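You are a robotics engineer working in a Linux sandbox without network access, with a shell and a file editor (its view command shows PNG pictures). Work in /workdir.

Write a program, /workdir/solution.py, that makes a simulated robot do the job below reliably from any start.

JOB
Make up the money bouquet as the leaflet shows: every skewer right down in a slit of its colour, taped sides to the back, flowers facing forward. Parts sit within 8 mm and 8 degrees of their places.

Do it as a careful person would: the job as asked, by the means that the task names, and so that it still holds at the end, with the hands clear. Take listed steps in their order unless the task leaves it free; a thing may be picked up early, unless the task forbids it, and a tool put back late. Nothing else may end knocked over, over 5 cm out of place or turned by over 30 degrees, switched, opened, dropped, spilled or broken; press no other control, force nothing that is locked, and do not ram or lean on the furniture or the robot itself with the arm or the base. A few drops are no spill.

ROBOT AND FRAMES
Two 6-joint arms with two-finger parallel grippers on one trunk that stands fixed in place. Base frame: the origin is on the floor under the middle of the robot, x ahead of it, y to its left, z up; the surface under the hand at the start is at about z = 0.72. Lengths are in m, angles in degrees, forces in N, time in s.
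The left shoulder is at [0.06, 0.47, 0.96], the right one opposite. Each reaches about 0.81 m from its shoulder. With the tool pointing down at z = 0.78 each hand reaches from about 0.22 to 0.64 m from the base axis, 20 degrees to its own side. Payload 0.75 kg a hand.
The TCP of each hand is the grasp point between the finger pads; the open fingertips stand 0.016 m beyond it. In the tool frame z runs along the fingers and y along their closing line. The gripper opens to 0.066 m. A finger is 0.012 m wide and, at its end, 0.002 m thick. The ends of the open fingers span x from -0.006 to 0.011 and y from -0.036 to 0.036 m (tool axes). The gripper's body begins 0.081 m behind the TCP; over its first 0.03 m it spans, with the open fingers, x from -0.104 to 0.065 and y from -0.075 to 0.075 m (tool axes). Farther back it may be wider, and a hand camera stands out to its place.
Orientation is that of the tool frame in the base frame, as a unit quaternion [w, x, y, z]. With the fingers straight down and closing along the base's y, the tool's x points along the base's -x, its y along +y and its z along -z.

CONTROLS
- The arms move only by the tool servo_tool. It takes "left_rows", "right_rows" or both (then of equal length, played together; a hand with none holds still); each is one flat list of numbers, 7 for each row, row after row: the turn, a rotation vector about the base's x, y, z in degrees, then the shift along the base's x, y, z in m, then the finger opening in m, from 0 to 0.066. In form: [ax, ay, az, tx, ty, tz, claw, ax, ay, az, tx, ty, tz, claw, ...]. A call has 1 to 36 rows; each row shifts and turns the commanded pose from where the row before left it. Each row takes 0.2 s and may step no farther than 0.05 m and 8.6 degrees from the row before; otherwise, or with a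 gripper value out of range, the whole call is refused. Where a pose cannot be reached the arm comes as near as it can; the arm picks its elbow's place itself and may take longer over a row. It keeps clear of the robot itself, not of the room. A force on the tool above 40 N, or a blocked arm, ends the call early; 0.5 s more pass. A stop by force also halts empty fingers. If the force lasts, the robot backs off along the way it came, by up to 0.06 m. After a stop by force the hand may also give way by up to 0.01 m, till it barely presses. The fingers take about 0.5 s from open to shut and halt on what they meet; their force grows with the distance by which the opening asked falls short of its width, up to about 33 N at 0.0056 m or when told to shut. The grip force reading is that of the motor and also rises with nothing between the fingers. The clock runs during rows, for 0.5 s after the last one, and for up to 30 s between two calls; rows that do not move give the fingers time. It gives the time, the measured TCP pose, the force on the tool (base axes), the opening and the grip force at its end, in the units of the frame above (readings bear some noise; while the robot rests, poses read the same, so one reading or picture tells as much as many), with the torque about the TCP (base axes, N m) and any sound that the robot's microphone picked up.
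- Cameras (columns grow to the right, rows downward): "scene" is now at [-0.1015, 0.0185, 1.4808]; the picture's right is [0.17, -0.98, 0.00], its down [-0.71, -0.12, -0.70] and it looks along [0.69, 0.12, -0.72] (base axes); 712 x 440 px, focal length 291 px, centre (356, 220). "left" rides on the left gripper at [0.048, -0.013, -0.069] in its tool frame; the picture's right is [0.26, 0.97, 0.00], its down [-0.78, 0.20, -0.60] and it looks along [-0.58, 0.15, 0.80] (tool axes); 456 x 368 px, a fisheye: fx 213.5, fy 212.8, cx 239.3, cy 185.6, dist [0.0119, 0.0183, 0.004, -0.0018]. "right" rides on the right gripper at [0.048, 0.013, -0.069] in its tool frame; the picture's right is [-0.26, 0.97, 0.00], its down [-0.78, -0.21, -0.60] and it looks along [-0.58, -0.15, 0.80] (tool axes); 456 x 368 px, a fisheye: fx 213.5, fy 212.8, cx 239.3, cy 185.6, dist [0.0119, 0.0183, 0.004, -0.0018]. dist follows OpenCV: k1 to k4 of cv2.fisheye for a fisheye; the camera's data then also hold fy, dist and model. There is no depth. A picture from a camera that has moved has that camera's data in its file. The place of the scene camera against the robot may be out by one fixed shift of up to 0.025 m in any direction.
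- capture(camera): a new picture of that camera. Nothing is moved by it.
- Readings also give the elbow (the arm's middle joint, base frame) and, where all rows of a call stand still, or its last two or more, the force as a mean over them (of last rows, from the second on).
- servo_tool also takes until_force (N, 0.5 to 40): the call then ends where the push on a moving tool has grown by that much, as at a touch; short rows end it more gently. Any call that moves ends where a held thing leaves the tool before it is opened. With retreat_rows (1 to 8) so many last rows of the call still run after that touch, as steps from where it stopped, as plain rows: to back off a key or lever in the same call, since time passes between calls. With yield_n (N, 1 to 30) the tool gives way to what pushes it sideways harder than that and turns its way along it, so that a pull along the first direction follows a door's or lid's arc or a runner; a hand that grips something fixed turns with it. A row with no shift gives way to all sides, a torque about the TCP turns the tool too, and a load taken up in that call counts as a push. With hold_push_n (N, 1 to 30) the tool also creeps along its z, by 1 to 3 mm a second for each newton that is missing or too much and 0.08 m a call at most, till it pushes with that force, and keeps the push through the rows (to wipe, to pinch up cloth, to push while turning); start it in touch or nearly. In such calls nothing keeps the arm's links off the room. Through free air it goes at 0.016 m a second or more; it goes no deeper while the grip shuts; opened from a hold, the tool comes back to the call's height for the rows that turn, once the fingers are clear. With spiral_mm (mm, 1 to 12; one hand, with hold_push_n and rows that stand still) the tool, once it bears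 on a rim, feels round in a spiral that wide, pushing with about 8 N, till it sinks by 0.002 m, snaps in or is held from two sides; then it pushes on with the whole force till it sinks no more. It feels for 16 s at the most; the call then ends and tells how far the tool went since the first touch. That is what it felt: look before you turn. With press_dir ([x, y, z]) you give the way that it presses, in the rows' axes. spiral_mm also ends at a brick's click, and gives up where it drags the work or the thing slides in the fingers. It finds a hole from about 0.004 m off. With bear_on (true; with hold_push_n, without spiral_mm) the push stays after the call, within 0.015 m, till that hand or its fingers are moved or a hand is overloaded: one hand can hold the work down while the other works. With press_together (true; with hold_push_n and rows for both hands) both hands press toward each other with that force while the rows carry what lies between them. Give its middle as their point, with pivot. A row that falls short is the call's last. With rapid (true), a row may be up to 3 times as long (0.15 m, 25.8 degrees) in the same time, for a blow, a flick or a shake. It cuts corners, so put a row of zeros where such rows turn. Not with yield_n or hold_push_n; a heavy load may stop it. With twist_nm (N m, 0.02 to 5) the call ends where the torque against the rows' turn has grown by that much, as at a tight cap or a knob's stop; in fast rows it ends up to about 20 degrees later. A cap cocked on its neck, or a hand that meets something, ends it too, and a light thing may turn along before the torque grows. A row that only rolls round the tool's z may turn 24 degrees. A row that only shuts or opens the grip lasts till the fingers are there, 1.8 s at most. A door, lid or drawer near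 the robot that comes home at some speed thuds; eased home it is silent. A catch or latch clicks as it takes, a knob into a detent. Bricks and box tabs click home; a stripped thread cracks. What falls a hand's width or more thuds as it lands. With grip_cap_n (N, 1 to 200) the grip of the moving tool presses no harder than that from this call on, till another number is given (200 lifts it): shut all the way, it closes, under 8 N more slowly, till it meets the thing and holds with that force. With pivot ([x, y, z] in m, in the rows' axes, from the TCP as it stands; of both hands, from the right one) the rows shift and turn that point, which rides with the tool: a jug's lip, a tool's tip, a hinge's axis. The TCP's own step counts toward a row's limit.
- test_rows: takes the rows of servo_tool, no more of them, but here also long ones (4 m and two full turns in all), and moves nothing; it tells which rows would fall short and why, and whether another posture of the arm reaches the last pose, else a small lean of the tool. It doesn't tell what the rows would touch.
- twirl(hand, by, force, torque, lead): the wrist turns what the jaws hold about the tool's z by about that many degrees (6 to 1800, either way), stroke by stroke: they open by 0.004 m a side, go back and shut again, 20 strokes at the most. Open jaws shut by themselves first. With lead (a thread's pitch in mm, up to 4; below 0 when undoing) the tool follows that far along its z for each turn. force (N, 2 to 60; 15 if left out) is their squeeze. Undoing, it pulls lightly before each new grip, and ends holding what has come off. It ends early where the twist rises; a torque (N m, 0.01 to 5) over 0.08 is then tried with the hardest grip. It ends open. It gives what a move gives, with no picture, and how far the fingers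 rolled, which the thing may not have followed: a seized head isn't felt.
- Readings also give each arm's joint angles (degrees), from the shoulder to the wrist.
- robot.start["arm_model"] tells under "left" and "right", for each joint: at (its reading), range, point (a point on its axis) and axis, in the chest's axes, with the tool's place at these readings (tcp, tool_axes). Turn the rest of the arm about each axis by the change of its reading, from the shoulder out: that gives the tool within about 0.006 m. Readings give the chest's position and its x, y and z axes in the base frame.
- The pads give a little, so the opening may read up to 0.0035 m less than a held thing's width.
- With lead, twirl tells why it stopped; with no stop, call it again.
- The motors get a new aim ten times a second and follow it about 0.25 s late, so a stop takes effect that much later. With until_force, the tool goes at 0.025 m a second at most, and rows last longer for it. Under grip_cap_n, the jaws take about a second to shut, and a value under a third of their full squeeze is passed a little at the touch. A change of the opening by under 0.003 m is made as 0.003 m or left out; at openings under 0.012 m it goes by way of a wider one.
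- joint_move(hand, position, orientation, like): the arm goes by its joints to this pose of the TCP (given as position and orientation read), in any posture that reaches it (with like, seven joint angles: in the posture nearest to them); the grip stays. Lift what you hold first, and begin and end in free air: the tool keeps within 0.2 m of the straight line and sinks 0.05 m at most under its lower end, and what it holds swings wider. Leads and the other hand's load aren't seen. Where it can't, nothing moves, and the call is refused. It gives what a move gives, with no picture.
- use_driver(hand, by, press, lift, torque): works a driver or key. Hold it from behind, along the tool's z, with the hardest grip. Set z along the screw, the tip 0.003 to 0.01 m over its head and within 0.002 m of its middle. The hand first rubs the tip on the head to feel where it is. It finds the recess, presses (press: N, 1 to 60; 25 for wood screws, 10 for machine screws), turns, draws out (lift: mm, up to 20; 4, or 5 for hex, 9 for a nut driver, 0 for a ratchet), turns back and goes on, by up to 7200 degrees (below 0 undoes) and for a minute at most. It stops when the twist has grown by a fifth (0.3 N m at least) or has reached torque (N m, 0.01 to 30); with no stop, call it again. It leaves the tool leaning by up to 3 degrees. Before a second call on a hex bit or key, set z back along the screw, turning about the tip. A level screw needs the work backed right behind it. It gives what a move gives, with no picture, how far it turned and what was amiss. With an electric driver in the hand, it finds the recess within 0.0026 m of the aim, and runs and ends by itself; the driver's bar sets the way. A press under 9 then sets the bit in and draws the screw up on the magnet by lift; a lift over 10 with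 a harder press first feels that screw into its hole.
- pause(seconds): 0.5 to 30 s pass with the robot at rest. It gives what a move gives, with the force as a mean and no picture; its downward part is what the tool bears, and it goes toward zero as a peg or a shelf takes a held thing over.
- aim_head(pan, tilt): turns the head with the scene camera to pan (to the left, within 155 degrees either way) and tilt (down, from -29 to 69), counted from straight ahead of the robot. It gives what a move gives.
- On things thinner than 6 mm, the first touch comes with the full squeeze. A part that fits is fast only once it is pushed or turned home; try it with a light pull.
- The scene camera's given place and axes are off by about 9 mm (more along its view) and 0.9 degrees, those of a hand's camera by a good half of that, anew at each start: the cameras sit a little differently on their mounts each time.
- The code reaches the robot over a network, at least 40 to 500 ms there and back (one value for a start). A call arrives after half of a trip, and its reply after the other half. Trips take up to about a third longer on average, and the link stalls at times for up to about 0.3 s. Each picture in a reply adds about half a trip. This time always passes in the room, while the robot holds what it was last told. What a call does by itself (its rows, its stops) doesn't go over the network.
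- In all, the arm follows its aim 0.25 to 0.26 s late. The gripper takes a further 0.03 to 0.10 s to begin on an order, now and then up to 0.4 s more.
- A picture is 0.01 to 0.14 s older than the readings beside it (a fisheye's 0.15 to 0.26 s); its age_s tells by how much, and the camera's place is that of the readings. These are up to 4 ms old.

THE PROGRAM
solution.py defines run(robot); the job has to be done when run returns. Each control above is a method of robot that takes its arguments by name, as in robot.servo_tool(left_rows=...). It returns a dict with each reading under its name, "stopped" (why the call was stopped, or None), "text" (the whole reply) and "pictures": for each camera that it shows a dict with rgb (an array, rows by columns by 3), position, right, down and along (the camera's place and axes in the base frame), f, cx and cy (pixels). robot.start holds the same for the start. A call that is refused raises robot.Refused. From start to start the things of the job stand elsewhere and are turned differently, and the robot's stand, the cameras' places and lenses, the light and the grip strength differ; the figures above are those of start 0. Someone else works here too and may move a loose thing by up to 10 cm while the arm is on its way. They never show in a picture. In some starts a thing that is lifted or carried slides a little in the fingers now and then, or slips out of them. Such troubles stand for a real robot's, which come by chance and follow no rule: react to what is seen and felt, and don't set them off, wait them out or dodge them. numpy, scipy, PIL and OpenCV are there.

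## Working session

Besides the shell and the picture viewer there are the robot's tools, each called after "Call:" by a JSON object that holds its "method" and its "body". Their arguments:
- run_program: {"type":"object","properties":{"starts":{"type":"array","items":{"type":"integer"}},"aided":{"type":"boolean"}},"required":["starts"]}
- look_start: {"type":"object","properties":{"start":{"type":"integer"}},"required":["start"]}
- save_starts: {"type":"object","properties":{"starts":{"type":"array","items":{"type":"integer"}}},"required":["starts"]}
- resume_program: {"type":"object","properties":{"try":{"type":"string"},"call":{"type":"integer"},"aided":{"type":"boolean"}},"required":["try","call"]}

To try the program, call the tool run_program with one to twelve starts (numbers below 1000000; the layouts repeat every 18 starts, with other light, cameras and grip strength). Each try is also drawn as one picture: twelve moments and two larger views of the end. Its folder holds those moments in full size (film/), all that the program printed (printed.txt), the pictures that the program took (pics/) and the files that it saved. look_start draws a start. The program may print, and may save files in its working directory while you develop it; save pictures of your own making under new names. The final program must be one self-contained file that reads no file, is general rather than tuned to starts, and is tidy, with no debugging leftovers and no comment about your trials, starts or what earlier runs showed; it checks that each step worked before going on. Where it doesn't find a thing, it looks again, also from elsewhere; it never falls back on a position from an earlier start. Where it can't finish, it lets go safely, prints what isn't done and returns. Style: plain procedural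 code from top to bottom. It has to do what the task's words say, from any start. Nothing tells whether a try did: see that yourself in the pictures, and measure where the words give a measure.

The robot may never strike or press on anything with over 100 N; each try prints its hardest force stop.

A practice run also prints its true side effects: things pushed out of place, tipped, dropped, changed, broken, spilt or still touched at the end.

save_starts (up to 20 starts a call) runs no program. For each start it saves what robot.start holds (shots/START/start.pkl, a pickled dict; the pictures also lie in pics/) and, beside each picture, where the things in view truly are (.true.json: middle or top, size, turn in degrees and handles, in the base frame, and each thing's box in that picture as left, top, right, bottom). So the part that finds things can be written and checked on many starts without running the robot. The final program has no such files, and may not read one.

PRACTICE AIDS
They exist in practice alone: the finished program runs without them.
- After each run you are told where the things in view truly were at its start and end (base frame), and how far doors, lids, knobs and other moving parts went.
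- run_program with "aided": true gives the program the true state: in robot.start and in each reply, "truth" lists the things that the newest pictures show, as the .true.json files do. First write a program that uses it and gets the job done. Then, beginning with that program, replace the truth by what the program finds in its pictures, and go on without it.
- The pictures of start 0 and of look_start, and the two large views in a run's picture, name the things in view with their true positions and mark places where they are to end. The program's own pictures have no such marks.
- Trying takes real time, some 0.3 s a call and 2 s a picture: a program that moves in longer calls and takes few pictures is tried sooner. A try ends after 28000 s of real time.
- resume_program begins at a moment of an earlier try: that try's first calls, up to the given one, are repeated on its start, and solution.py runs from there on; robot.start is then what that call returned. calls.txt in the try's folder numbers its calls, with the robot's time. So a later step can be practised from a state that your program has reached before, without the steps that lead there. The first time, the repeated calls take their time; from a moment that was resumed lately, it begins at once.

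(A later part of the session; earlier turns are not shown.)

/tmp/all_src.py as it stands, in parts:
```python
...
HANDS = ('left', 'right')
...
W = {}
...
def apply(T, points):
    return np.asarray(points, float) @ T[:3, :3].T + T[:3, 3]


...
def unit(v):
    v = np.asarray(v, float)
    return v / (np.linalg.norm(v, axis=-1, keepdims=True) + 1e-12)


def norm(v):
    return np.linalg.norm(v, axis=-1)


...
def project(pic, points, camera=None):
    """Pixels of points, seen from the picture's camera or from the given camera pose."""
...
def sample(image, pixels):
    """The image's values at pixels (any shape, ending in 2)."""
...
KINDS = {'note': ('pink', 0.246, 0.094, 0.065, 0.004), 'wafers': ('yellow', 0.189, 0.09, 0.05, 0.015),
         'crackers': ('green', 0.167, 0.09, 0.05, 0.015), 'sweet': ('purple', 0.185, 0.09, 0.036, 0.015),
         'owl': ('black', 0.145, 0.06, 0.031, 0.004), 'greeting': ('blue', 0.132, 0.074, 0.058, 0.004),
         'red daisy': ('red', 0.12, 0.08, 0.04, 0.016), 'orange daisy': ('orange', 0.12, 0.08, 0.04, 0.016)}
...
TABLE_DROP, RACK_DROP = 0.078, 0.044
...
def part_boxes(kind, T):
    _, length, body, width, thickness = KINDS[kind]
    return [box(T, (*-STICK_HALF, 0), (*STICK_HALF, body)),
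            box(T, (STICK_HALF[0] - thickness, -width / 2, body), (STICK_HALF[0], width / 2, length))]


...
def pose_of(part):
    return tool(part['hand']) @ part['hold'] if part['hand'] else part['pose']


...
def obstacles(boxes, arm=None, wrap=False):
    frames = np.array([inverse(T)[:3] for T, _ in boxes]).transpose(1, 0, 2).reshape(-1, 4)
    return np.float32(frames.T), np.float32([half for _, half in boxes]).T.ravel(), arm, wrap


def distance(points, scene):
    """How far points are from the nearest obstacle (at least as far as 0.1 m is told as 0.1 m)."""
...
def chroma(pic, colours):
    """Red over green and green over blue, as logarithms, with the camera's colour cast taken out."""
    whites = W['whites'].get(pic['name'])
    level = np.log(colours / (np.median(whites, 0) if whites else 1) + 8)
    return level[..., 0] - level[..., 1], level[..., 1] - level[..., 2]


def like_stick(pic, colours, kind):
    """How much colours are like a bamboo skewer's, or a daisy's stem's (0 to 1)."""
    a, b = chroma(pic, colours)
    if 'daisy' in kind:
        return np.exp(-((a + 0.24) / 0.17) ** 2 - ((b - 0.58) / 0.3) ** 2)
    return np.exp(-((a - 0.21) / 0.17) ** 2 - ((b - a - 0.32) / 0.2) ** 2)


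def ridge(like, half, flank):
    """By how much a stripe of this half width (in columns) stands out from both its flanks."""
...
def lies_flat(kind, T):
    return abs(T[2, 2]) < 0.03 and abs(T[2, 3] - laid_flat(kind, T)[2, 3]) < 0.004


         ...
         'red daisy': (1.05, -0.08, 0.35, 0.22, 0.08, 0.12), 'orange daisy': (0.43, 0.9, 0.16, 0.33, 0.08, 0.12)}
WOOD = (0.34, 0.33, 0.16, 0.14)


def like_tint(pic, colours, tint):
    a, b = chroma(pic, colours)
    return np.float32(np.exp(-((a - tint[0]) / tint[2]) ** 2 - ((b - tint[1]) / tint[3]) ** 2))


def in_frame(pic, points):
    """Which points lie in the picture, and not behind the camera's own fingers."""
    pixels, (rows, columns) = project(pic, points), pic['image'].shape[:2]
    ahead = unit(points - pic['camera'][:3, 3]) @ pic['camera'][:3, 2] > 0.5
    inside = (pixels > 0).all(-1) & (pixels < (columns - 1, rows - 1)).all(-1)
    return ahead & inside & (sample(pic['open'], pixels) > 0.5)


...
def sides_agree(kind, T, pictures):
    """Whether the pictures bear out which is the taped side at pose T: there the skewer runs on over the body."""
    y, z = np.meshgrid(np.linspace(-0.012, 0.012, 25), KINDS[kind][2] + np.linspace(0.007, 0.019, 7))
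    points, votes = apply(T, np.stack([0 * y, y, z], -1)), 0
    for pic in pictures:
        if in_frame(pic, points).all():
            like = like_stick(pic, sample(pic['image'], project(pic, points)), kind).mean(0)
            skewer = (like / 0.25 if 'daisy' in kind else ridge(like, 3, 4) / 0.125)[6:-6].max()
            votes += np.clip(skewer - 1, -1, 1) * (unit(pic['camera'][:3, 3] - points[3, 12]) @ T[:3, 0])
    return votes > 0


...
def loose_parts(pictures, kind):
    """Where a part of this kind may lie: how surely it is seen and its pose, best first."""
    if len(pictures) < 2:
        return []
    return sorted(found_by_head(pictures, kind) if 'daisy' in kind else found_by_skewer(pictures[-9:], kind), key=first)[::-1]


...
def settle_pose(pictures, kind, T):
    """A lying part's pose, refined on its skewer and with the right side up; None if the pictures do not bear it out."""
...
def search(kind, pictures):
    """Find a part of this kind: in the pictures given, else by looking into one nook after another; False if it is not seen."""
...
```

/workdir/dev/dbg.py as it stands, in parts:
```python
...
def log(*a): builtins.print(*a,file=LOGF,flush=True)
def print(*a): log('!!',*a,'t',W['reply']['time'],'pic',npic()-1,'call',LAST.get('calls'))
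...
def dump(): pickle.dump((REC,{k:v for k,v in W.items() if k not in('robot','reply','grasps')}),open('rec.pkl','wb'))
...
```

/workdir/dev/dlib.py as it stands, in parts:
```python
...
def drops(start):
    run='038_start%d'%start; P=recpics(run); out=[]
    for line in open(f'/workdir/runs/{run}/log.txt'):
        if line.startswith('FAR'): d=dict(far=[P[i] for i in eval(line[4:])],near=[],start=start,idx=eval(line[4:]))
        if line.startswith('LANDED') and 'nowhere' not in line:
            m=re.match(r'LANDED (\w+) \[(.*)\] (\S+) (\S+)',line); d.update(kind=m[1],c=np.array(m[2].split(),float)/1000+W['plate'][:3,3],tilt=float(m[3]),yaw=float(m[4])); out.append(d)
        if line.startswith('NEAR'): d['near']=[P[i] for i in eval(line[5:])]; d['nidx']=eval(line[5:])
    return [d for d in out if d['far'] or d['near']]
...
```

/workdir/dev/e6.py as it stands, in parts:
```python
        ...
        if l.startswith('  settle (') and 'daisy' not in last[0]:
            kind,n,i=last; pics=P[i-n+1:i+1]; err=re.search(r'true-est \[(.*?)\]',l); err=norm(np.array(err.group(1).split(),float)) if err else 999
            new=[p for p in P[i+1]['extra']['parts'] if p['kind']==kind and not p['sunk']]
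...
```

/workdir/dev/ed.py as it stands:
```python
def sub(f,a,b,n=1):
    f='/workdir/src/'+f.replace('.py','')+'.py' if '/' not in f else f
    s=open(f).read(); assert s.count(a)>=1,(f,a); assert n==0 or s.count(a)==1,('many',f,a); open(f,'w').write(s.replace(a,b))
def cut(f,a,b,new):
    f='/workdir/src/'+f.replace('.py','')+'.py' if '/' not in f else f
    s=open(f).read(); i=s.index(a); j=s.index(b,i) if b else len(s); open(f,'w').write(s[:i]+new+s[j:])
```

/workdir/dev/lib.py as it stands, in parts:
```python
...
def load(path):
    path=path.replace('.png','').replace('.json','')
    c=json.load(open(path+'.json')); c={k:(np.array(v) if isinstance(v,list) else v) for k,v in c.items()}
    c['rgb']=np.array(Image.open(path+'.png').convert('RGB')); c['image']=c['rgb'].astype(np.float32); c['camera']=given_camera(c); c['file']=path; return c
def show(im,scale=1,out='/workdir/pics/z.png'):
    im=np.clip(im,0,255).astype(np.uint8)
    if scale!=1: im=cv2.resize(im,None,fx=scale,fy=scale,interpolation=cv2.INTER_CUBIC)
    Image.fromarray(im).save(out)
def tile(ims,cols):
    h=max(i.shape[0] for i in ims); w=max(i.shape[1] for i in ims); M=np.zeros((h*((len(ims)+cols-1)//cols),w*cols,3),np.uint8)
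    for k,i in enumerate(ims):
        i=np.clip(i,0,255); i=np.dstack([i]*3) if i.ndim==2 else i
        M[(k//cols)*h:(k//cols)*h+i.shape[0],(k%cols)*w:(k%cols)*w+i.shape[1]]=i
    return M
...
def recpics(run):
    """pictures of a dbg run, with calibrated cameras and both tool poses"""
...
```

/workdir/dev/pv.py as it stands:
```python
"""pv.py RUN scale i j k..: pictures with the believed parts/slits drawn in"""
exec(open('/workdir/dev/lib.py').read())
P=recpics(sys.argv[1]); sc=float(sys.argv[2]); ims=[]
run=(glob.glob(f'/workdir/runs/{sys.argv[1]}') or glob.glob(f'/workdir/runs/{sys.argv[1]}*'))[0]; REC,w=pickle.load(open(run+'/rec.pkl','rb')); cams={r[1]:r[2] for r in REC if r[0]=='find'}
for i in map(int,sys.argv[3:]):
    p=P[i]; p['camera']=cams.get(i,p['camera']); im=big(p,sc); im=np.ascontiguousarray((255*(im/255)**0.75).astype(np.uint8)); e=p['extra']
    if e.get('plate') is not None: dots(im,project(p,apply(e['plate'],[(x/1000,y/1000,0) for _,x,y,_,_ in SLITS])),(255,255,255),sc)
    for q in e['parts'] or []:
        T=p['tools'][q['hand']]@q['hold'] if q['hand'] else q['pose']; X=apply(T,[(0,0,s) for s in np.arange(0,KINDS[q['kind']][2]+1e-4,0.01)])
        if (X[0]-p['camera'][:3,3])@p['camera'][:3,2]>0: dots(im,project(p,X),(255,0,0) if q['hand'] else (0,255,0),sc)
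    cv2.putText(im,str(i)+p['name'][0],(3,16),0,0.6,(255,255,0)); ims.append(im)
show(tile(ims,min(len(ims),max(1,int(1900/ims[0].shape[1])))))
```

```bash
cd /workdir && sed -n 70,120p dev/lib.py | cut -c1-260; grep -n "def settle_pose" -A8 dev/dbg.py | cut -c1-300; grep -n "tilt" dev/dbg.py | cut -c1-400; grep -l "settle_pose" dev/*.py
```

```text
    W['racks']=[box(P,(-0.162,-0.32,-0.1),(0.12,-0.205,-0.045)),box(P,(-0.162,0.215,-0.1),(0.12,0.3,-0.045))]; W['unexplored']=[box(P,(-0.25,0.37,-0.1),(0.3,1,0.06))]
    W['motors']={h:read_joints(s,h) for h in HANDS}; W['reply']=s; return s
def gname(g):
    G=g['G']; z=G[:3,2]
    if g['style']=='rim': return 'rim(%s,k%.0f,p%.0f,%s)'%('face' if z[0]>0 else 'back',np.degrees(np.arctan2(z[1],-z[2])),np.degrees(np.arcsin(np.clip(np.hypot(z[1],z[2]),0,1))),'u' if G[0,0]*z[0]>0 else 'f')
    return '%s(s%.0f,%s%.0f,%s)'%(g['style'],g['height']*1000,'p' if g['style']!='face' else 'a',np.degrees(np.arctan2(-z[2],z[0] if g['style']!='face' else z[1])),'u' if G[2,0]<0 else 'f')+skname(g)
def skname(g): return '' if 'skew' not in g else '<%.0f,%.0f%s>'%(*np.degrees(rotvec(g['skew'][:3,:3]))[[0,2]],'T'*g['tight'])

def true_parts(P):
    """true parts at the start, in the calibrated frame"""
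    tr={}
    for p in P[::-1]:
        for t in p['extra'].get('truth') or []:
            if 'carton' not in t['name']: tr[t['name'],tuple(np.round(t['centre'],2)) if 'note' in t['name'] else 0]=t
    foot=[t for t in tr.values() if t['name'].startswith('wrapped')][0]['centre']; off=W['plate'][:3,3]-(foot[0]-0.049,foot[1],0.797)
    parts=[q for q in map(true_part,tr.values()) if q]
    for q in parts: q['pose']=shifted(q['pose'],off)
    return parts

def grasps(k): return stick_grasps(k)+face_grasps(k)

def state_at(run,i,first_pic=None):
    """the world as at picture i, with the examine that ended there applied"""
    P=recpics(run); REC,w=pickle.load(open('/workdir/runs/%s/rec.pkl'%run,'rb')); e=P[i]['extra']
    W.update(parts=e['parts'],motors=e['motors'],plate=e['plate'],reply={h+'_opening':e['claws'][h] for h in HANDS},shadows={},bound_for={h:[] for h in HANDS}); W.pop('routes',None)
    W['grasps']={k:grasps(k) for k in KINDS}
    F=[r for r in REC if r[0]=='find' and (first_pic or i)<=r[1]<=i]; kind,G=F[-1][4],F[-1][3]
    part=min((q for q in e['parts'] if q['kind']==kind),key=lambda q:norm(pose_of(q)[:3,3]-G[:3,3]))
    set_pose(part,fit_stick(kind,G,[(r[2][:3,3],r[8]) for r in F if r[8]],F[-1][6]/3,F[-1][7]/3)[0])
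    return part
60:    return 'true-est %s tilt %d/%.0f yaw %d'%((t['centre']+frame_off()-apply(T,middle(part['kind'])))*1000,t['tilt'],np.degrees(np.arccos(T[2,2])),t['yaw'])
63:    return 'TRUE %s tilt %d/%.0f'%((apply(inverse(slit_frame(slit)),t['centre']+frame_off())-middle(part['kind']))*1000,t['tilt'],np.degrees(np.arccos(slit_frame(slit)[2,2]))) if t else ''
dev/d11.py
dev/dbg.py
dev/lv.py
dev/w5.py
```

```bash
cd /workdir && OPENBLAS_NUM_THREADS=1 python3 dev/pv.py 056_start134 1.3 99 100 101 102 && grep -h "settle (" runs/0*/log.txt | wc -l; for f in runs/0*/log.txt; do grep -B1 "settle (" $f | grep -v "^--" | paste - - | awk -v f=$f '{print f, $2, $0}' | sed -E 's/loose [a-z ]+[0-9]+ .*pic ([0-9]+)/pic \1/' | cut -c6-170; done | grep -v daisy | grep -v " red " | grep -v " orange " | tail -50
```

```text
297
039_start62/log.txt False   settle False	  settle ('down', 'roll 3 body 0.13', 'true-est [-31.9 133.7 -79.2] tilt 111/7 yaw 21')
039_start62/log.txt note   pic 362	  settle ('down', 'roll -1 body 0.21', 'true-est [ 3.7  0.  -1.1] tilt 1/2 yaw -90')
039_start62/log.txt note   pic 389	  settle ('down', 'roll -4 body 0.24', 'true-est [ 2.3 -1.6 -0.4] tilt 95/94 yaw 67')
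039_start62/log.txt False   settle False	  settle ('down', 'roll 2 body 0.12', 'true-est [  72.3  179.6 -102.1] tilt 106/5 yaw -146')
039_start62/log.txt note   pic 485	  settle ('down', 'roll -4 body 0.14', 'true-est [ 2.2 -0.1  1.6] tilt 83/82 yaw 22')
039_start62/log.txt note   pic 516	  settle ('down', 'roll -1 body 0.35', 'true-est [-0.4 -3.5  2.3] tilt 106/106 yaw -144')
039_start62/log.txt note   pic 546	  settle ('down', 'roll -4 body 0.16', 'true-est [ 0.4 -0.6 -2.9] tilt 93/92 yaw -45')
039_start62/log.txt note   pic 563	  settle ('UP', 'roll 23 body 0.19', 'true-est [ 0.9 -0.8  3.2] tilt 57/58 yaw -83')
039_start62/log.txt note   pic 599	  settle ('UP', 'roll 26 body 0.17', 'true-est [ 2.4 -0.8  0.5] tilt 76/76 yaw -90')
039_start62/log.txt note   pic 622	  settle ('down', 'roll -10 body 0.15', 'true-est [1.  1.8 0.1] tilt 93/94 yaw -45')
039_start62/log.txt note   pic 649	  settle ('UP', 'roll -14 body 0.13', 'true-est [ 9.3 -0.6 -5. ] tilt 97/93 yaw -11')
039_start62/log.txt note   pic 659	  settle ('UP', 'roll -20 body 0.19', 'true-est [ 9.  -1.5 -5.2] tilt 97/94 yaw -11')
039_start62/log.txt note   pic 666	  settle ('UP', 'roll -10 body 0.19', 'true-est [ 2.1 -0.4 -0.5] tilt 97/96 yaw -11')
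039_start62/log.txt note   pic 688	  settle ('UP', 'roll -9 body 0.19', 'true-est [ 7.5 -1.5 -3.7] tilt 97/94 yaw -11')
039_start62/log.txt note   pic 706	  settle ('down', 'roll 14 body 0.26', 'true-est [ 7.6 36.9  1.6] tilt 97/103 yaw -11')
039_start62/log.txt note   pic 716	  settle ('UP', 'roll -20 body 0.15', 'true-est [-3.7 -4.5 -4.5] tilt 61/62 yaw -72')
039_start62/log.txt note   pic 723	  settle ('down', 'roll 11 body 0.25', 'true-est [ 7.3 26.5  0.4] tilt 97/97 yaw -11')
039_start62/log.txt False   settle False	  settle ('down', 'roll -0 body 0.25', 'true-est [12.1 30.4 -3.5] tilt 97/93 yaw -11')
039_start62/log.txt note   pic 744	  settle ('UP', 'roll -20 body 0.24', 'true-est [-11.5   2.2  11.5] tilt 97/101 yaw -11')
039_start62/log.txt note   pic 754	  settle ('UP', 'roll -35 body 0.26', 'true-est [-8.8 22.1 24.6] tilt 97/106 yaw -11')
039_start62/log.txt note   pic 761	  settle ('UP', 'roll -11 body 0.16', 'true-est [-0.7 -1.9  5. ] tilt 97/99 yaw -11')
039_start62/log.txt note   pic 780	  settle ('UP', 'roll -18 body 0.18', 'true-est [ 3.2 -0.3 -2.9] tilt 61/59 yaw -72')
039_start63/log.txt note   pic 53	  settle ('down', 'roll 0 body 0.32', 'true-est [ 2.5 -2.   8. ] tilt 86/89 yaw 161')
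039_start64/log.txt note   pic 51	  settle ('down', 'roll -20 body 0.17', 'true-est [2.2 0.8 0.8] tilt 79/79 yaw 120')
039_start64/log.txt wafers   pic 110	  settle ('down', 'roll -18 body 0.27', 'true-est [-0.4  1.4 -3.4] tilt 34/34 yaw 87')
039_start65/log.txt False   settle False	  settle ('down', 'roll 0 body 0.37', 'true-est [ 2.7 -3.6  3.2] tilt 90/90 yaw -172')
039_start67/log.txt note   pic 88	  settle ('down', 'roll 0 body 0.41', 'true-est [1.4 0.6 0.2] tilt 90/90 yaw 148')
039_start67/log.txt wafers   pic 112	  settle ('UP', 'roll 1 body 0.01', 'true-est [ 204.7 -100.3 -854.8] tilt 86/1 yaw -41')
039_start67/log.txt wafers   pic 124	  settle ('UP', 'roll 0 body 0.01', 'true-est [ 204.2 -102.  -837.9] tilt 86/0 yaw -41')
039_start67/log.txt wafers   pic 157	  settle ('down', 'roll 1 body 0.01', 'true-est [ 207.3  -98.9 -834.2] tilt 86/2 yaw -41')
039_start67/log.txt False   settle False	  settle ('down', 'roll -1 body 0.01', 'true-est [ 204.8  -89.9 -844.7] tilt 86/3 yaw -41')
039_start67/log.txt wafers   pic 205	  settle ('UP', 'roll 0 body 0.01', 'true-est [ 202.2 -102.2 -850.7] tilt 86/1 yaw -41')
039_start67/log.txt sweet   pic 271	  settle ('down', 'roll 1 body 0.25', 'true-est [1.8 0.9 0.8] tilt 2/2 yaw -90')
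039_start67/log.txt sweet   pic 286	  settle ('down', 'roll -11 body 0.17', 'true-est [  9.1  -6.7 -10.2] tilt 2/12 yaw -90')
039_start67/log.txt sweet   pic 307	  settle ('down', 'roll -2 body 0.02', 'true-est [ -3.4   7.4 -22. ] tilt 2/2 yaw -90')
039_start68/log.txt False   settle False	  settle ('down', 'roll -0 body 0.40', 'true-est [ 2.6 -0.3  1.4] tilt 90/90 yaw -118')
039_start68/log.txt note   pic 58	  settle ('down', 'roll -1 body 0.27', 'true-est [2.5 1.4 0.3] tilt 66/65 yaw -99')
039_start68/log.txt False   settle False	  settle ('UP', 'roll 40 body 0.36', 'true-est [ 1.2 -0.6  1.6] tilt 97/97 yaw -138')
039_start69/log.txt sweet   pic 121	  settle ('UP', 'roll -0 body 0.33', 'true-est [1.6 2.4 1. ] tilt 90/90 yaw -73')
039_start70/log.txt note   pic 83	  settle ('UP', 'roll 10 body 0.40', 'true-est [1.1 1.2 0.4] tilt 92/92 yaw 162')
039_start71/log.txt note   pic 58	  settle ('down', 'roll -15 body 0.29', 'true-est [-7.  11.3 -1.1] tilt 62/54 yaw -122')
039_start71/log.txt sweet   pic 135	  settle ('down', 'roll 0 body 0.00', 'true-est [-0.5  2.1 -0.8] tilt 102/102 yaw -136')
039_start78/log.txt sweet   pic 116	  settle ('down', 'roll 24 body 0.00', 'true-est [1.  4.4 5.6] tilt 86/86 yaw 85')
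039_start78/log.txt sweet   pic 261	  settle ('down', 'roll -0 body 0.00', 'true-est [1.3 1.3 3.2] tilt 86/87 yaw -67')
040_start79/log.txt False   settle False	  settle ('UP', 'roll 0 body 0.28', 'true-est [ 2.8 -0.6 -0.6] tilt 90/90 yaw -29')
042_start115/log.txt False   settle False	  settle ('UP', 'roll 0 body 0.29', 'true-est [ 2.1 -4.6  0.2] tilt 90/90 yaw -29')
056_start133/log.txt False   settle False	  settle ('UP', 'roll -0 body 0.26', 'true-est [ 3.1 -1.3 -0.2] tilt 90/90 yaw -29')
056_start134/log.txt wafers   pic 102	  settle ('down', 'roll 38 body 0.22', 'true-est [ 1.3 -2.3 10.4] tilt 90/90 yaw 82')
056_start139/log.txt False   settle False	  settle ('down', 'roll 4 body 0.37', 'true-est [2.3 0.4 3.7] tilt 63/63 yaw 116')
056_start151/log.txt False   settle False	  settle ('UP', 'roll -0 body 0.33', 'true-est [ 3.5 -1.6  0.4] tilt 90/90 yaw -29')
```

View /workdir/pics/z.png

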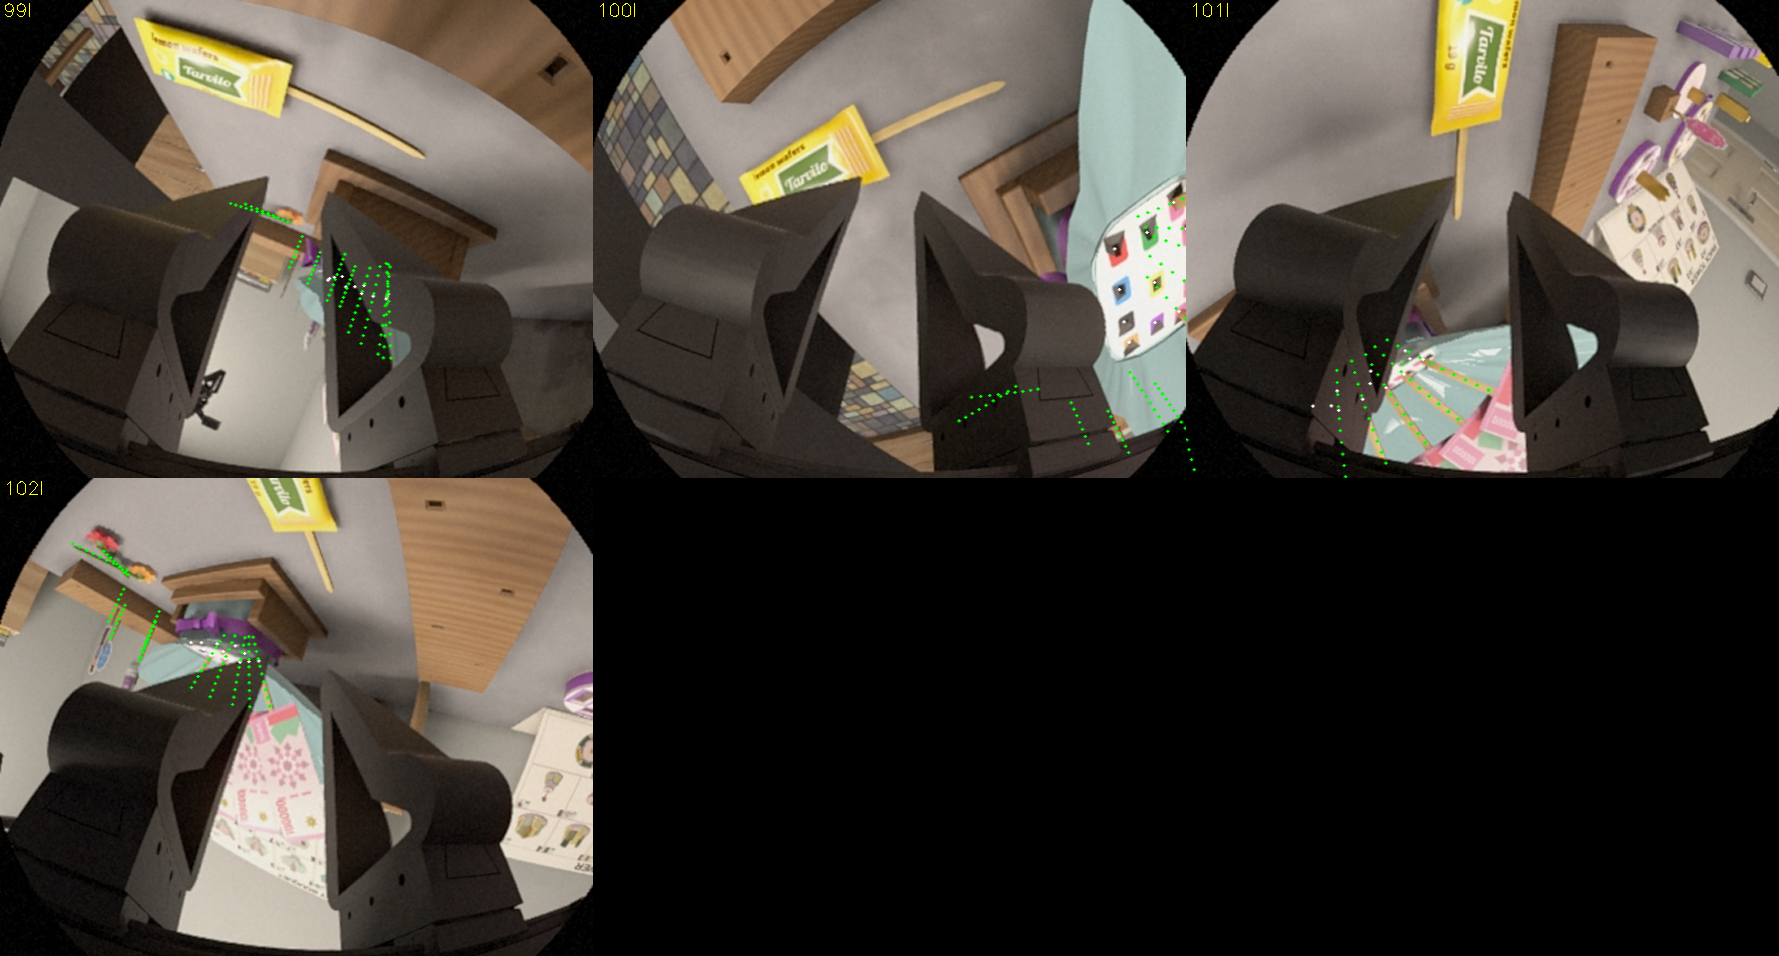

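```bash
cd /workdir && cat dev/w5.py | cut -c1-240 | head -30; grep -n "settle_pose" -B1 -A4 dev/dbg.py | cut -c1-300; ls keep | tr '\n' ' ' | sed 's/_start/:/g' | cut -c1-1500; for f in runs/0*/log.txt; do d=$(dirname $f); d=$(basename $d); if [ -d keep/$d ] && [ -f runs/$d/rec.pkl ]; then n=$(grep -c "settle (" $f); [ $n -gt 0 ] && echo -n "$d:$n "; fi; done; grep -n "^KINDS" -A8 src/*.py | cut -c1-200; grep -n "PACKETS" src/*.py | head -3
```

```text
exec(open('/workdir/dev/lib.py').read())
import re
for run in sys.argv[1:]:
    P=recpics(run); L=open(glob.glob(f'/workdir/runs/{run}*')[0]+'/log.txt').read().split('\n'); W['parts']=[]
    for i,l in enumerate(L[:45]):
        if l.startswith('  settle (') :
            m=[x for x in L[:i] if x.startswith('  loose')][-1]; kind=' '.join(m.split()[1:3]); n=int(m.split()[-1])
            pics=P[n-2:n+1]; g=loose_parts(pics,kind)[0][1]
            _lf=lies_flat; lies_flat=lambda *a:False; A=settle_pose(pics,kind,g); lies_flat=_lf; B=settle_pose(pics,kind,g)
            f=lambda T: T is not None and (apply(inverse(W['plate'])@T,[(0,0,0),(0,0,0.1)]).ravel()*1000).round()
            print(run,kind,f(A),f(B),B is not None and lies_flat(kind,B))
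103-wrap('loose_parts',lambda r,pics,kind: log('  loose',kind,len(pics),*['%.2f %s'%(q,(apply(T,(0,0,0.1))-W['plate'][:3,3])*1000) for q,T in r[:2]],'pic',npic()-1))
104:wrap('settle_pose',lambda r,pics,kind,T: log('  settle',r is not None and ('down' if r[2,0]>0 else 'UP','roll %.0f body %.2f'%(np.degrees(np.arcsin(r[2,1])),body_match(kind,r,pics,True)),vs_truth(dict(kind=kind,hand=None,pose=r)))))
105-wrap('add_part',lambda r,kind,T,sunk: log('  add',kind,(T[:3,3]-W['plate'][:3,3])*1000))
106-wrap('survey',lambda r,p: log('racks',*[np.r_[apply(inverse(W['plate']),T[:3,3])-h,apply(inverse(W['plate']),T[:3,3])+h][[0,1,3,4]]*1000 for T,h in W['racks']]),lambda p: log('plate',W['plate'][:3,3]*1000,'off',frame_off()*1000,len(p),'offsets',*[np.degrees(W['offset'][h]) for h in HANDS]))
107-wrap('fill',lambda r,slit: log('SLIT',slit,'done' if r else 'FAILED'),lambda slit: checkpoint('slit %d'%slit))
108-_by=by_joints
037:31 037:34 037:42 037:43 037:44 037:45 037:46 037:47 037:48 037:49 037:50 037:51 038:52 038:53 038:54 038:55 038:56 038:57 038:58 038:59 038:60 039:61 039:62 039:63 039:64 039:65 039:66 039:67 039:68 039:69 039:70 039:71 039:78 040:79 040:80 040:81 040:82 040:83 040:84 040:85 040:86 040:87 040:88 040:89 040:96 041:108 041:109 041:110 041:111 041:112 041:113 041:114 041:115 041:116 041:117 041:118 041:119 042:111 042:115 042:116 042:117 047:115 056:126 056:129 056:131 056:132 056:133 056:134 056:135 056:137 056:139 056:142 056:151 056:152 
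038_start52:2 038_start53:2 038_start54:2 038_start55:2 038_start56:2 038_start57:2 038_start58:2 038_start59:2 038_start60:2 039_start61:11 039_start62:28 039_start63:3 039_start64:4 039_start65:2 039_start66:6 039_start67:12 039_start68:4 039_start69:3 039_start70:4 039_start71:4 039_start78:4 040_start79:2 040_start80:2 040_start81:2 040_start82:2 040_start83:2 040_start84:2 040_start85:2 040_start86:2 040_start87:2 040_start88:2 040_start89:2 040_start96:2 042_start111:2 042_start115:4 042_start116:2 042_start117:2 056_start126:2 056_start129:2 056_start131:2 056_start132:2 056_start133:2 056_start134:3 056_start135:2 056_start137:2 056_start139:3 056_start142:2 056_start151:2 056_start152:2 src/d_room.py:7:KINDS = {'note': ('pink', 0.246, 0.094, 0.065, 0.004), 'wafers': ('yellow', 0.189, 0.09, 0.05, 0.015),
src/d_room.py-8-         'crackers': ('green', 0.167, 0.09, 0.05, 0.015), 'sweet': ('purple', 0.185, 0.09, 0.036, 0.015),
src/d_room.py-9-         'owl': ('black', 0.145, 0.06, 0.031, 0.004), 'greeting': ('blue', 0.132, 0.074, 0.058, 0.004),
src/d_room.py-10-         'red daisy': ('red', 0.12, 0.08, 0.04, 0.016), 'orange daisy': ('orange', 0.12, 0.08, 0.04, 0.016)}
src/d_room.py-11-PACKETS = ('wafers', 'crackers', 'sweet')
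src/d_room.py-12-STICK_HALF = np.array([0.0012, 0.003])
src/d_room.py-13-SLIT_DEPTH, RACK_DEPTH = 0.033, 0.029
src/d_room.py-14-TABLE_DROP, RACK_DROP = 0.078, 0.044
src/d_room.py-15-DECK_CORNER = np.array([0.17, 1, 0.83])
src/d_room.py:11:PACKETS = ('wafers', 'crackers', 'sweet')
src/e_route.py:24:    found, rim = [], 0.033 if kind in PACKETS else 0.02
```

```bash
cd /workdir && cat > dev/e18.py <<'E'
exec(open('/workdir/dev/lib.py').read())
import re
cases=[]
for run in '039_start61 039_start63 039_start64 039_start66 039_start67 039_start68 039_start69 039_start70 039_start71 039_start78 042_start115 056_start134 039_start62'.split():
    P=recpics(run); L=open(f'/workdir/runs/{run}/log.txt').read().split('\n'); cnt=0
    for i,l in enumerate(L):
        if l.startswith('  settle ('):
            m=[x for x in L[:i] if x.startswith('  loose')][-1]; kind=m.split()[1]; n=int(m.split()[-1])
            if kind in ('red','orange'): continue
            d=np.array(re.search(r'true-est \[(.*?)\]',l).group(1).split(),float)
            if norm(d)>20 or cnt>4: continue
            cnt+=1
            e=P[n]['extra']; W.update(parts=e['parts'],plate=e['plate'],motors=e['motors'])
            pics=P[n-3:n+1]; g=loose_parts(pics,kind)
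            if not g: continue
            T=settle_pose(pics,kind,g[0][1])
            if T is None: print(run,n,kind,'none'); continue
            cases.append((run,n,kind,[{k:v for k,v in p.items() if k not in('extra',) and not isinstance(k,tuple)} for p in pics],g[0][1],T,dict(plate=W['plate'],whites=W['whites'],parts=e['parts'],motors=e['motors'],offset=W['offset'])))
            print(len(cases)-1,run,n,kind,l[9:].replace('true-est','')[:90],flush=True)
    del P
pickle.dump(cases,open('/tmp/sides.pkl','wb'))
ims=[]
for k,(run,n,kind,pics,g,T,w) in enumerate(cases):
    _,L,b,wd,th=KINDS[kind]; y,z=np.meshgrid(np.arange(-0.035,0.035,0.001),np.arange(b+0.1,b-0.02,-0.001)); pts=apply(T,np.stack([0*y,y,z],-1))
    best=sorted(pics,key=lambda p:-in_frame(p,pts).mean()*abs(unit(p['camera'][:3,3]-pts[60,35])@T[:3,0]))[:2]
    im=np.hstack([sample(p['image'],project(p,pts)) for p in best]).astype(np.uint8); im=cv2.resize(im,None,fx=1.5,fy=1.5)
    cv2.putText(im,'%d %s'%(k,''.join('B' if unit(p['camera'][:3,3]-pts[60,35])@T[:3,0]>0 else 'F' for p in best)),(2,14),0,0.55,(255,0,0),2); ims.append(im)
show(tile(ims,8))
E
OPENBLAS_NUM_THREADS=1 timeout 560 python3 dev/e18.py
```

```text
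0 039_start63 53 note ('down', 'roll 0 body 0.32', ' [ 2.5 -2.   8. ] tilt 86/89 yaw 161')
1 039_start64 51 note ('down', 'roll -20 body 0.17', ' [2.2 0.8 0.8] tilt 79/79 yaw 120')
2 039_start64 110 wafers ('down', 'roll -18 body 0.27', ' [-0.4  1.4 -3.4] tilt 34/34 yaw 87')
3 039_start67 88 note ('down', 'roll 0 body 0.41', ' [1.4 0.6 0.2] tilt 90/90 yaw 148')
4 039_start67 271 sweet ('down', 'roll 1 body 0.25', ' [1.8 0.9 0.8] tilt 2/2 yaw -90')
039_start67 286 sweet none
5 039_start68 58 note ('down', 'roll -1 body 0.27', ' [2.5 1.4 0.3] tilt 66/65 yaw -99')
6 039_start68 146 crackers ('UP', 'roll 40 body 0.36', ' [ 1.2 -0.6  1.6] tilt 97/97 yaw -138')
7 039_start69 121 sweet ('UP', 'roll -0 body 0.33', ' [1.6 2.4 1. ] tilt 90/90 yaw -73')
8 039_start70 83 note ('UP', 'roll 10 body 0.40', ' [1.1 1.2 0.4] tilt 92/92 yaw 162')
9 039_start71 58 note ('down', 'roll -15 body 0.29', ' [-7.  11.3 -1.1] tilt 62/54 yaw -122')
10 039_start71 135 sweet ('down', 'roll 0 body 0.00', ' [-0.5  2.1 -0.8] tilt 102/102 yaw -136')
11 039_start78 116 sweet ('down', 'roll 24 body 0.00', ' [1.  4.4 5.6] tilt 86/86 yaw 85')
12 039_start78 261 sweet ('down', 'roll -0 body 0.00', ' [1.3 1.3 3.2] tilt 86/87 yaw -67')
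13 056_start134 102 wafers ('down', 'roll 38 body 0.22', ' [ 1.3 -2.3 10.4] tilt 90/90 yaw 82')
14 039_start62 145 note ('UP', 'roll -0 body 0.24', ' [ 1.6 -1.3  0.9] tilt 90/90 yaw 172')
15 039_start62 226 note ('down', 'roll -4 body 0.15', ' [ 2.1 -1.7 -3.1] tilt 94/93 yaw -55')
16 039_start62 266 note ('UP', 'roll 3 body 0.26', ' [ 1.1 -2.9 -5. ] tilt 15/15 yaw -90')
17 039_start62 362 note ('down', 'roll -1 body 0.21', ' [ 3.7  0.  -1.1] tilt 1/2 yaw -90')
18 039_start62 389 note ('down', 'roll -4 body 0.24', ' [ 2.3 -1.6 -0.4] tilt 95/94 yaw 67')
```

View /workdir/pics/z.png

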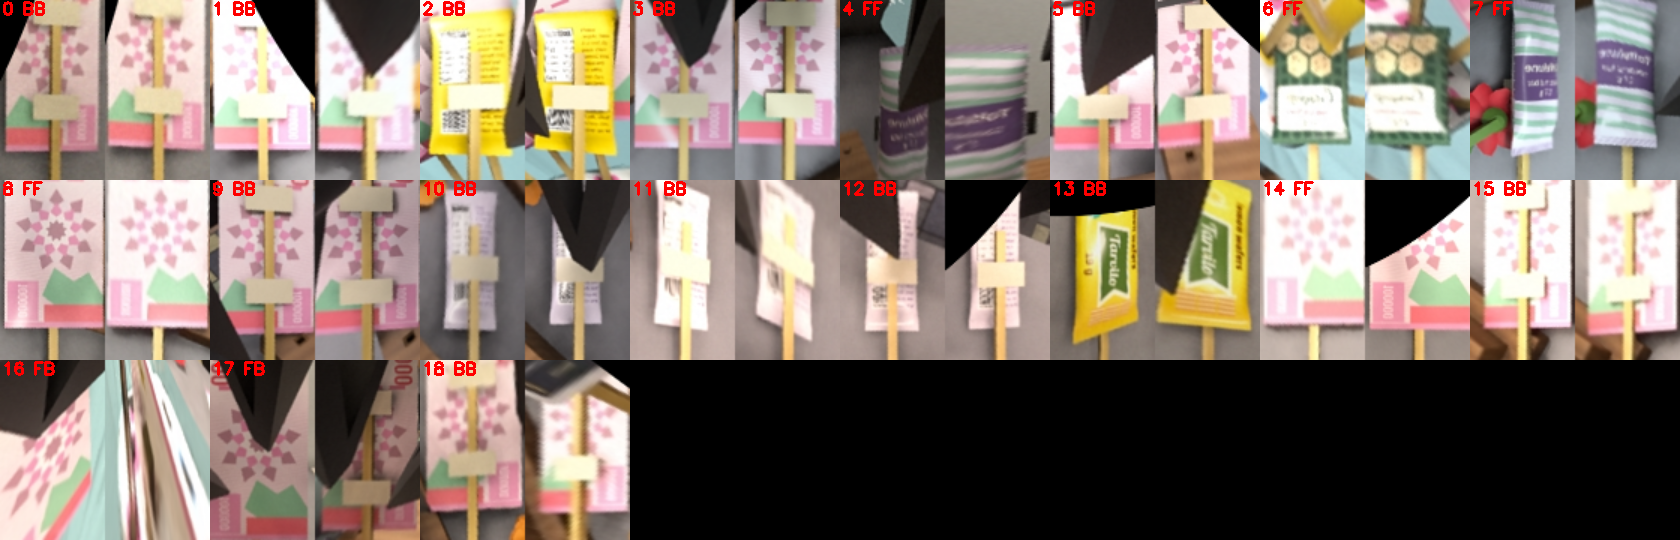

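```bash
cd /workdir && cat > dev/e19.py <<'E'
exec(open('/workdir/dev/lib.py').read())
from collections import defaultdict
res=defaultdict(list); ims=defaultdict(list)
def score(pic,kind,T,lo,hi):
    y, z = np.meshgrid(np.linspace(-0.012, 0.012, 25), KINDS[kind][2] + np.linspace(lo, hi, 7))
    points = apply(T, np.stack([0 * y, y, z], -1))
    if not in_frame(pic,points).all(): return np.nan
    like = like_stick(pic, sample(pic['image'], project(pic, points)), kind).mean(0)
    return (ridge(like, 3, 4) / 0.125)[6:-6].max()
runs=[os.path.basename(d) for d in sorted(glob.glob('/workdir/keep/056_*')+glob.glob('/workdir/keep/040_*'))]
for run in runs:
    P=recpics(run)
    for p in P:
        e=p['extra']
        if p['name'] not in HANDS or not e.get('parts'): continue
        W.update(parts=e['parts'],plate=e['plate'],motors=e['motors'],reply={h+'_opening':e['claws'][h] for h in HANDS},shadows={})
        for part in e['parts']:
            kind=part['kind']
            if 'daisy' in kind or kind=='note' and not part['hand']: continue
            T=pose_of(part); b=KINDS[kind][2]; way=p['camera'][:3,3]-apply(T,(0,0,b+0.03)); f=unit(way)@T[:3,0]
            if norm(way)>0.3 or abs(f)<0.5: continue
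            others=[bx for q in e['parts'] if q is not part for bx in part_boxes(q['kind'],pose_of(q))]
            ray=np.vstack([np.linspace(apply(T,(0,0,b+h)),p['camera'][:3,3],80) for h in (0.012,0.05)])
            if distance(ray,obstacles(others)).min()<0.004: continue
            s=[score(p,kind,T,*r) for r in ((0.007,0.019),(0.046,0.058))]
            if np.isnan(s).any(): continue
            res[kind,f>0].append(s)
            if len(ims[kind,f>0])<4 and abs(f)>0.6:
                y,z=np.meshgrid(np.arange(-0.035,0.035,0.001),np.arange(b+0.1,b-0.02,-0.001)); ims[kind,f>0].append(cv2.resize(sample(p['image'],project(p,apply(T,np.stack([0*y,y,z],-1)))).astype(np.uint8),None,fx=1.5,fy=1.5))
    del P
for k in sorted(res):
    r=np.array(res[k]); print(k[0],'back' if k[1] else 'front',len(r),'low',np.percentile(r[:,0],(5,25,50,75,95)).round(1),'%.2f'%(r[:,0]>1).mean(),'high',np.percentile(r[:,1],(5,25,50,75,95)).round(1),'%.2f'%(r[:,1]>1).mean())
show(tile([im for k in sorted(ims) for im in ims[k]],16))
E
OPENBLAS_NUM_THREADS=1 timeout 560 python3 dev/e19.py
```

```text
crackers front 181 low [-0.   0.   0.   0.1  0.1] 0.00 high [-0.1  0.1  0.2  0.5  0.9] 0.01
crackers back 5 low [1.  1.9 3.4 4.2 4.7] 0.80 high [0.7 2.8 3.8 4.  4.2] 0.80
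greeting front 135 low [0. 0. 0. 0. 0.] 0.00 high [-0.   0.   0.   0.   0.2] 0.00
greeting back 15 low [2.9 3.6 4.3 5.  5.6] 1.00 high [0. 0. 0. 0. 0.] 0.00
note front 17 low [-0.   0.   0.   0.   0.1] 0.00 high [0.  0.  0.  0.  0.1] 0.00
note back 1 low [3.4 3.4 3.4 3.4 3.4] 1.00 high [2.6 2.6 2.6 2.6 2.6] 1.00
owl front 212 low [-0.   0.   0.   0.2  0.4] 0.00 high [0.  0.  0.1 0.1 0.3] 0.00
owl back 5 low [2.9 3.8 4.  4.1 4.4] 1.00 high [1.2 1.3 2.2 2.2 2.6] 1.00
sweet front 168 low [-0.  -0.   0.   0.   0.1] 0.00 high [-0. -0.  0.  0.  0.] 0.00
sweet back 8 low [1.3 3.  4.1 4.7 5.3] 1.00 high [0.1 2.5 3.3 3.6 4.1] 0.75
wafers front 257 low [-0.3  0.1  0.4  0.8  1.5] 0.17 high [-0.   0.1  0.7  1.1  1.6] 0.34
wafers back 16 low [0.  0.5 0.7 1.2 4.3] 0.31 high [0.4 1.1 1.2 1.4 1.8] 0.75
```

View /workdir/pics/z.png

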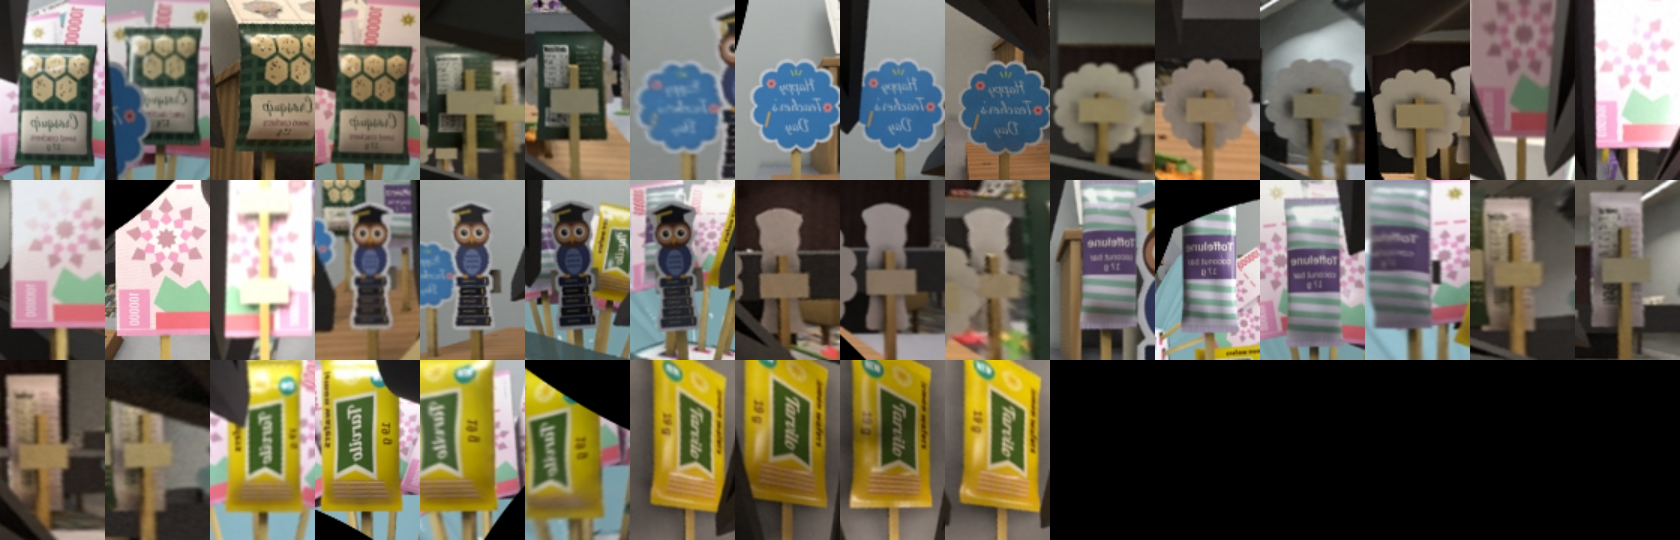

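```bash
cd /workdir && cat > dev/e20.py <<'E'
exec(open('/workdir/dev/lib.py').read())
from collections import defaultdict
res=defaultdict(list); AB=[]
kind='wafers'
runs=[os.path.basename(d) for d in sorted(glob.glob('/workdir/keep/056_*')+glob.glob('/workdir/keep/040_*')+glob.glob('/workdir/keep/039_*')+glob.glob('/workdir/keep/038_*'))]
for run in runs:
    if run in('039_start62','039_start67'): continue
    P=recpics(run)
    for n,p in enumerate(P):
        e=p['extra']
        if p['name'] not in HANDS or not e.get('parts'): continue
        W.update(parts=e['parts'],plate=e['plate'],motors=e['motors'],reply={h+'_opening':e['claws'][h] for h in HANDS},shadows={})
        for part in e['parts']:
            if part['kind']!=kind: continue
            T=pose_of(part); b=KINDS[kind][2]; way=p['camera'][:3,3]-apply(T,(0,0,b+0.03)); f=unit(way)@T[:3,0]
            if norm(way)>0.33 or abs(f)<0.3: continue
            others=[bx for q in e['parts'] if q is not part for bx in part_boxes(q['kind'],pose_of(q))]
            ray=np.vstack([np.linspace(apply(T,(0,0,b+h)),p['camera'][:3,3],80) for h in (0.03,0.05)])
            if distance(ray,obstacles(others)).min()<0.004: continue
            y, z = np.meshgrid(np.linspace(-0.012, 0.012, 25), b + np.linspace(0.007, 0.019, 7)+0.025)
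            points = apply(T, np.stack([0 * y, y, z], -1))
            if not in_frame(p,points).all(): continue
            c=sample(p['image'],project(p,points)); a,bb=chroma(p,c)
            key='134' if run=='056_start134' and n>96 else 'back' if f>0 else 'front'
            if key=='front': AB.append(np.c_[a.ravel(),bb.ravel()])
            res[key].append([(a<-0.15).mean(),like_tint(p,c,(-0.35,0.7,0.22,0.5)).mean(),abs(f)])
    del P
for k in sorted(res):
    r=np.array(res[k]); print(k,len(r),[np.percentile(r[:,i],(0,5,25,50,75,95,100)).round(2) for i in range(3)])
AB=np.vstack(AB); g=AB[AB[:,0]<-0.12]; print(np.percentile(g,(5,25,50,75,95),axis=0).T)
E
OPENBLAS_NUM_THREADS=1 timeout 560 python3 dev/e20.py
```

```text
134 24 [array([0.  , 0.05, 0.28, 0.33, 0.36, 0.43, 0.43]), array([0.02, 0.13, 0.22, 0.25, 0.28, 0.31, 0.32]), array([0.73, 0.74, 0.83, 0.87, 0.92, 0.98, 0.99])]
back 22 [array([0.  , 0.  , 0.  , 0.  , 0.02, 0.05, 0.06]), array([0.  , 0.  , 0.01, 0.01, 0.01, 0.02, 0.02]), array([0.3 , 0.31, 0.37, 0.4 , 0.47, 0.59, 0.91])]
front 1008 [array([0.  , 0.  , 0.18, 0.33, 0.49, 0.68, 1.  ]), array([0.  , 0.  , 0.06, 0.21, 0.34, 0.45, 0.6 ]), array([0.3 , 0.37, 0.56, 0.75, 0.9 , 0.98, 1.  ])]
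[[-0.34 -0.29 -0.23 -0.19 -0.14]
 [-0.03  0.05  0.69  0.9   1.01]]
```

```bash
cd /workdir && cat > /tmp/edit.py <<'E'
exec(open('/workdir/dev/ed.py').read())
sub('h_find','''WOOD = (0.34, 0.33, 0.16, 0.14)
''','''WOOD, WAFERS_LABEL = (0.34, 0.33, 0.16, 0.14), (-0.35, 0.7, 0.22, 0.5)
''')
sub('h_find','''there the skewer runs on over the body."""
    y, z = np.meshgrid(np.linspace(-0.012, 0.012, 25), KINDS[kind][2] + np.linspace(0.007, 0.019, 7))
''','''there the skewer runs on over the body.

    The print on the wafers has the skewer's colour, so they are told by the green label on their front.
    """
    y, z = np.meshgrid(np.linspace(-0.012, 0.012, 25), KINDS[kind][2] + np.linspace(0.007, 0.019, 7) + 0.024 * (kind == 'wafers'))
''')
sub('h_find','''            like = like_stick(pic, sample(pic['image'], project(pic, points)), kind).mean(0)
            skewer = (like / 0.25 if 'daisy' in kind else ridge(like, 3, 4) / 0.125)[6:-6].max()
            votes += np.clip(skewer - 1, -1, 1)''','''            colours = sample(pic['image'], project(pic, points))
            if kind == 'wafers':
                taped = 1 - like_tint(pic, colours, WAFERS_LABEL).mean() / 0.06
            else:
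                like = like_stick(pic, colours, kind).mean(0)
                taped = (like / 0.25 if 'daisy' in kind else ridge(like, 3, 4) / 0.125)[6:-6].max() - 1
            votes += np.clip(taped, -1, 1)''')
E
python3 /tmp/edit.py; cat > dev/e21.py <<'E'
exec(open('/workdir/dev/lib.py').read())
recpics('056_start134')
for k,(run,n,kind,pics,g,T0,w) in enumerate(pickle.load(open('/tmp/sides.pkl','rb'))):
    W.update(w); g=loose_parts(pics,kind); T=settle_pose(pics,kind,g[0][1])
    print(k,kind,'%.2f'%g[0][0],T is not None and ('same' if abs(T-T0).max()<1e-6 else (T[2,:3].round(2),(T[2,3]-W['plate'][2,3]+TABLE_DROP)*1000,lies_flat(kind,T))))
E
OPENBLAS_NUM_THREADS=1 python3 dev/e21.py
```

```text
0 note 0.19 same
1 note 0.19 same
2 wafers 0.19 same
3 note 0.19 same
4 sweet 0.14 same
5 note 0.19 same
6 crackers 0.15 same
7 sweet 0.19 same
8 note 0.20 same
9 note 0.18 same
10 sweet 0.19 same
11 sweet 0.18 same
12 sweet 0.18 same
13 wafers 0.13 (array([-1., -0.,  0.]), np.float64(2.02505904354193), np.True_)
14 note 0.13 same
15 note 0.19 same
16 note 0.11 same
17 note 0.07 same
18 note 0.19 same
```

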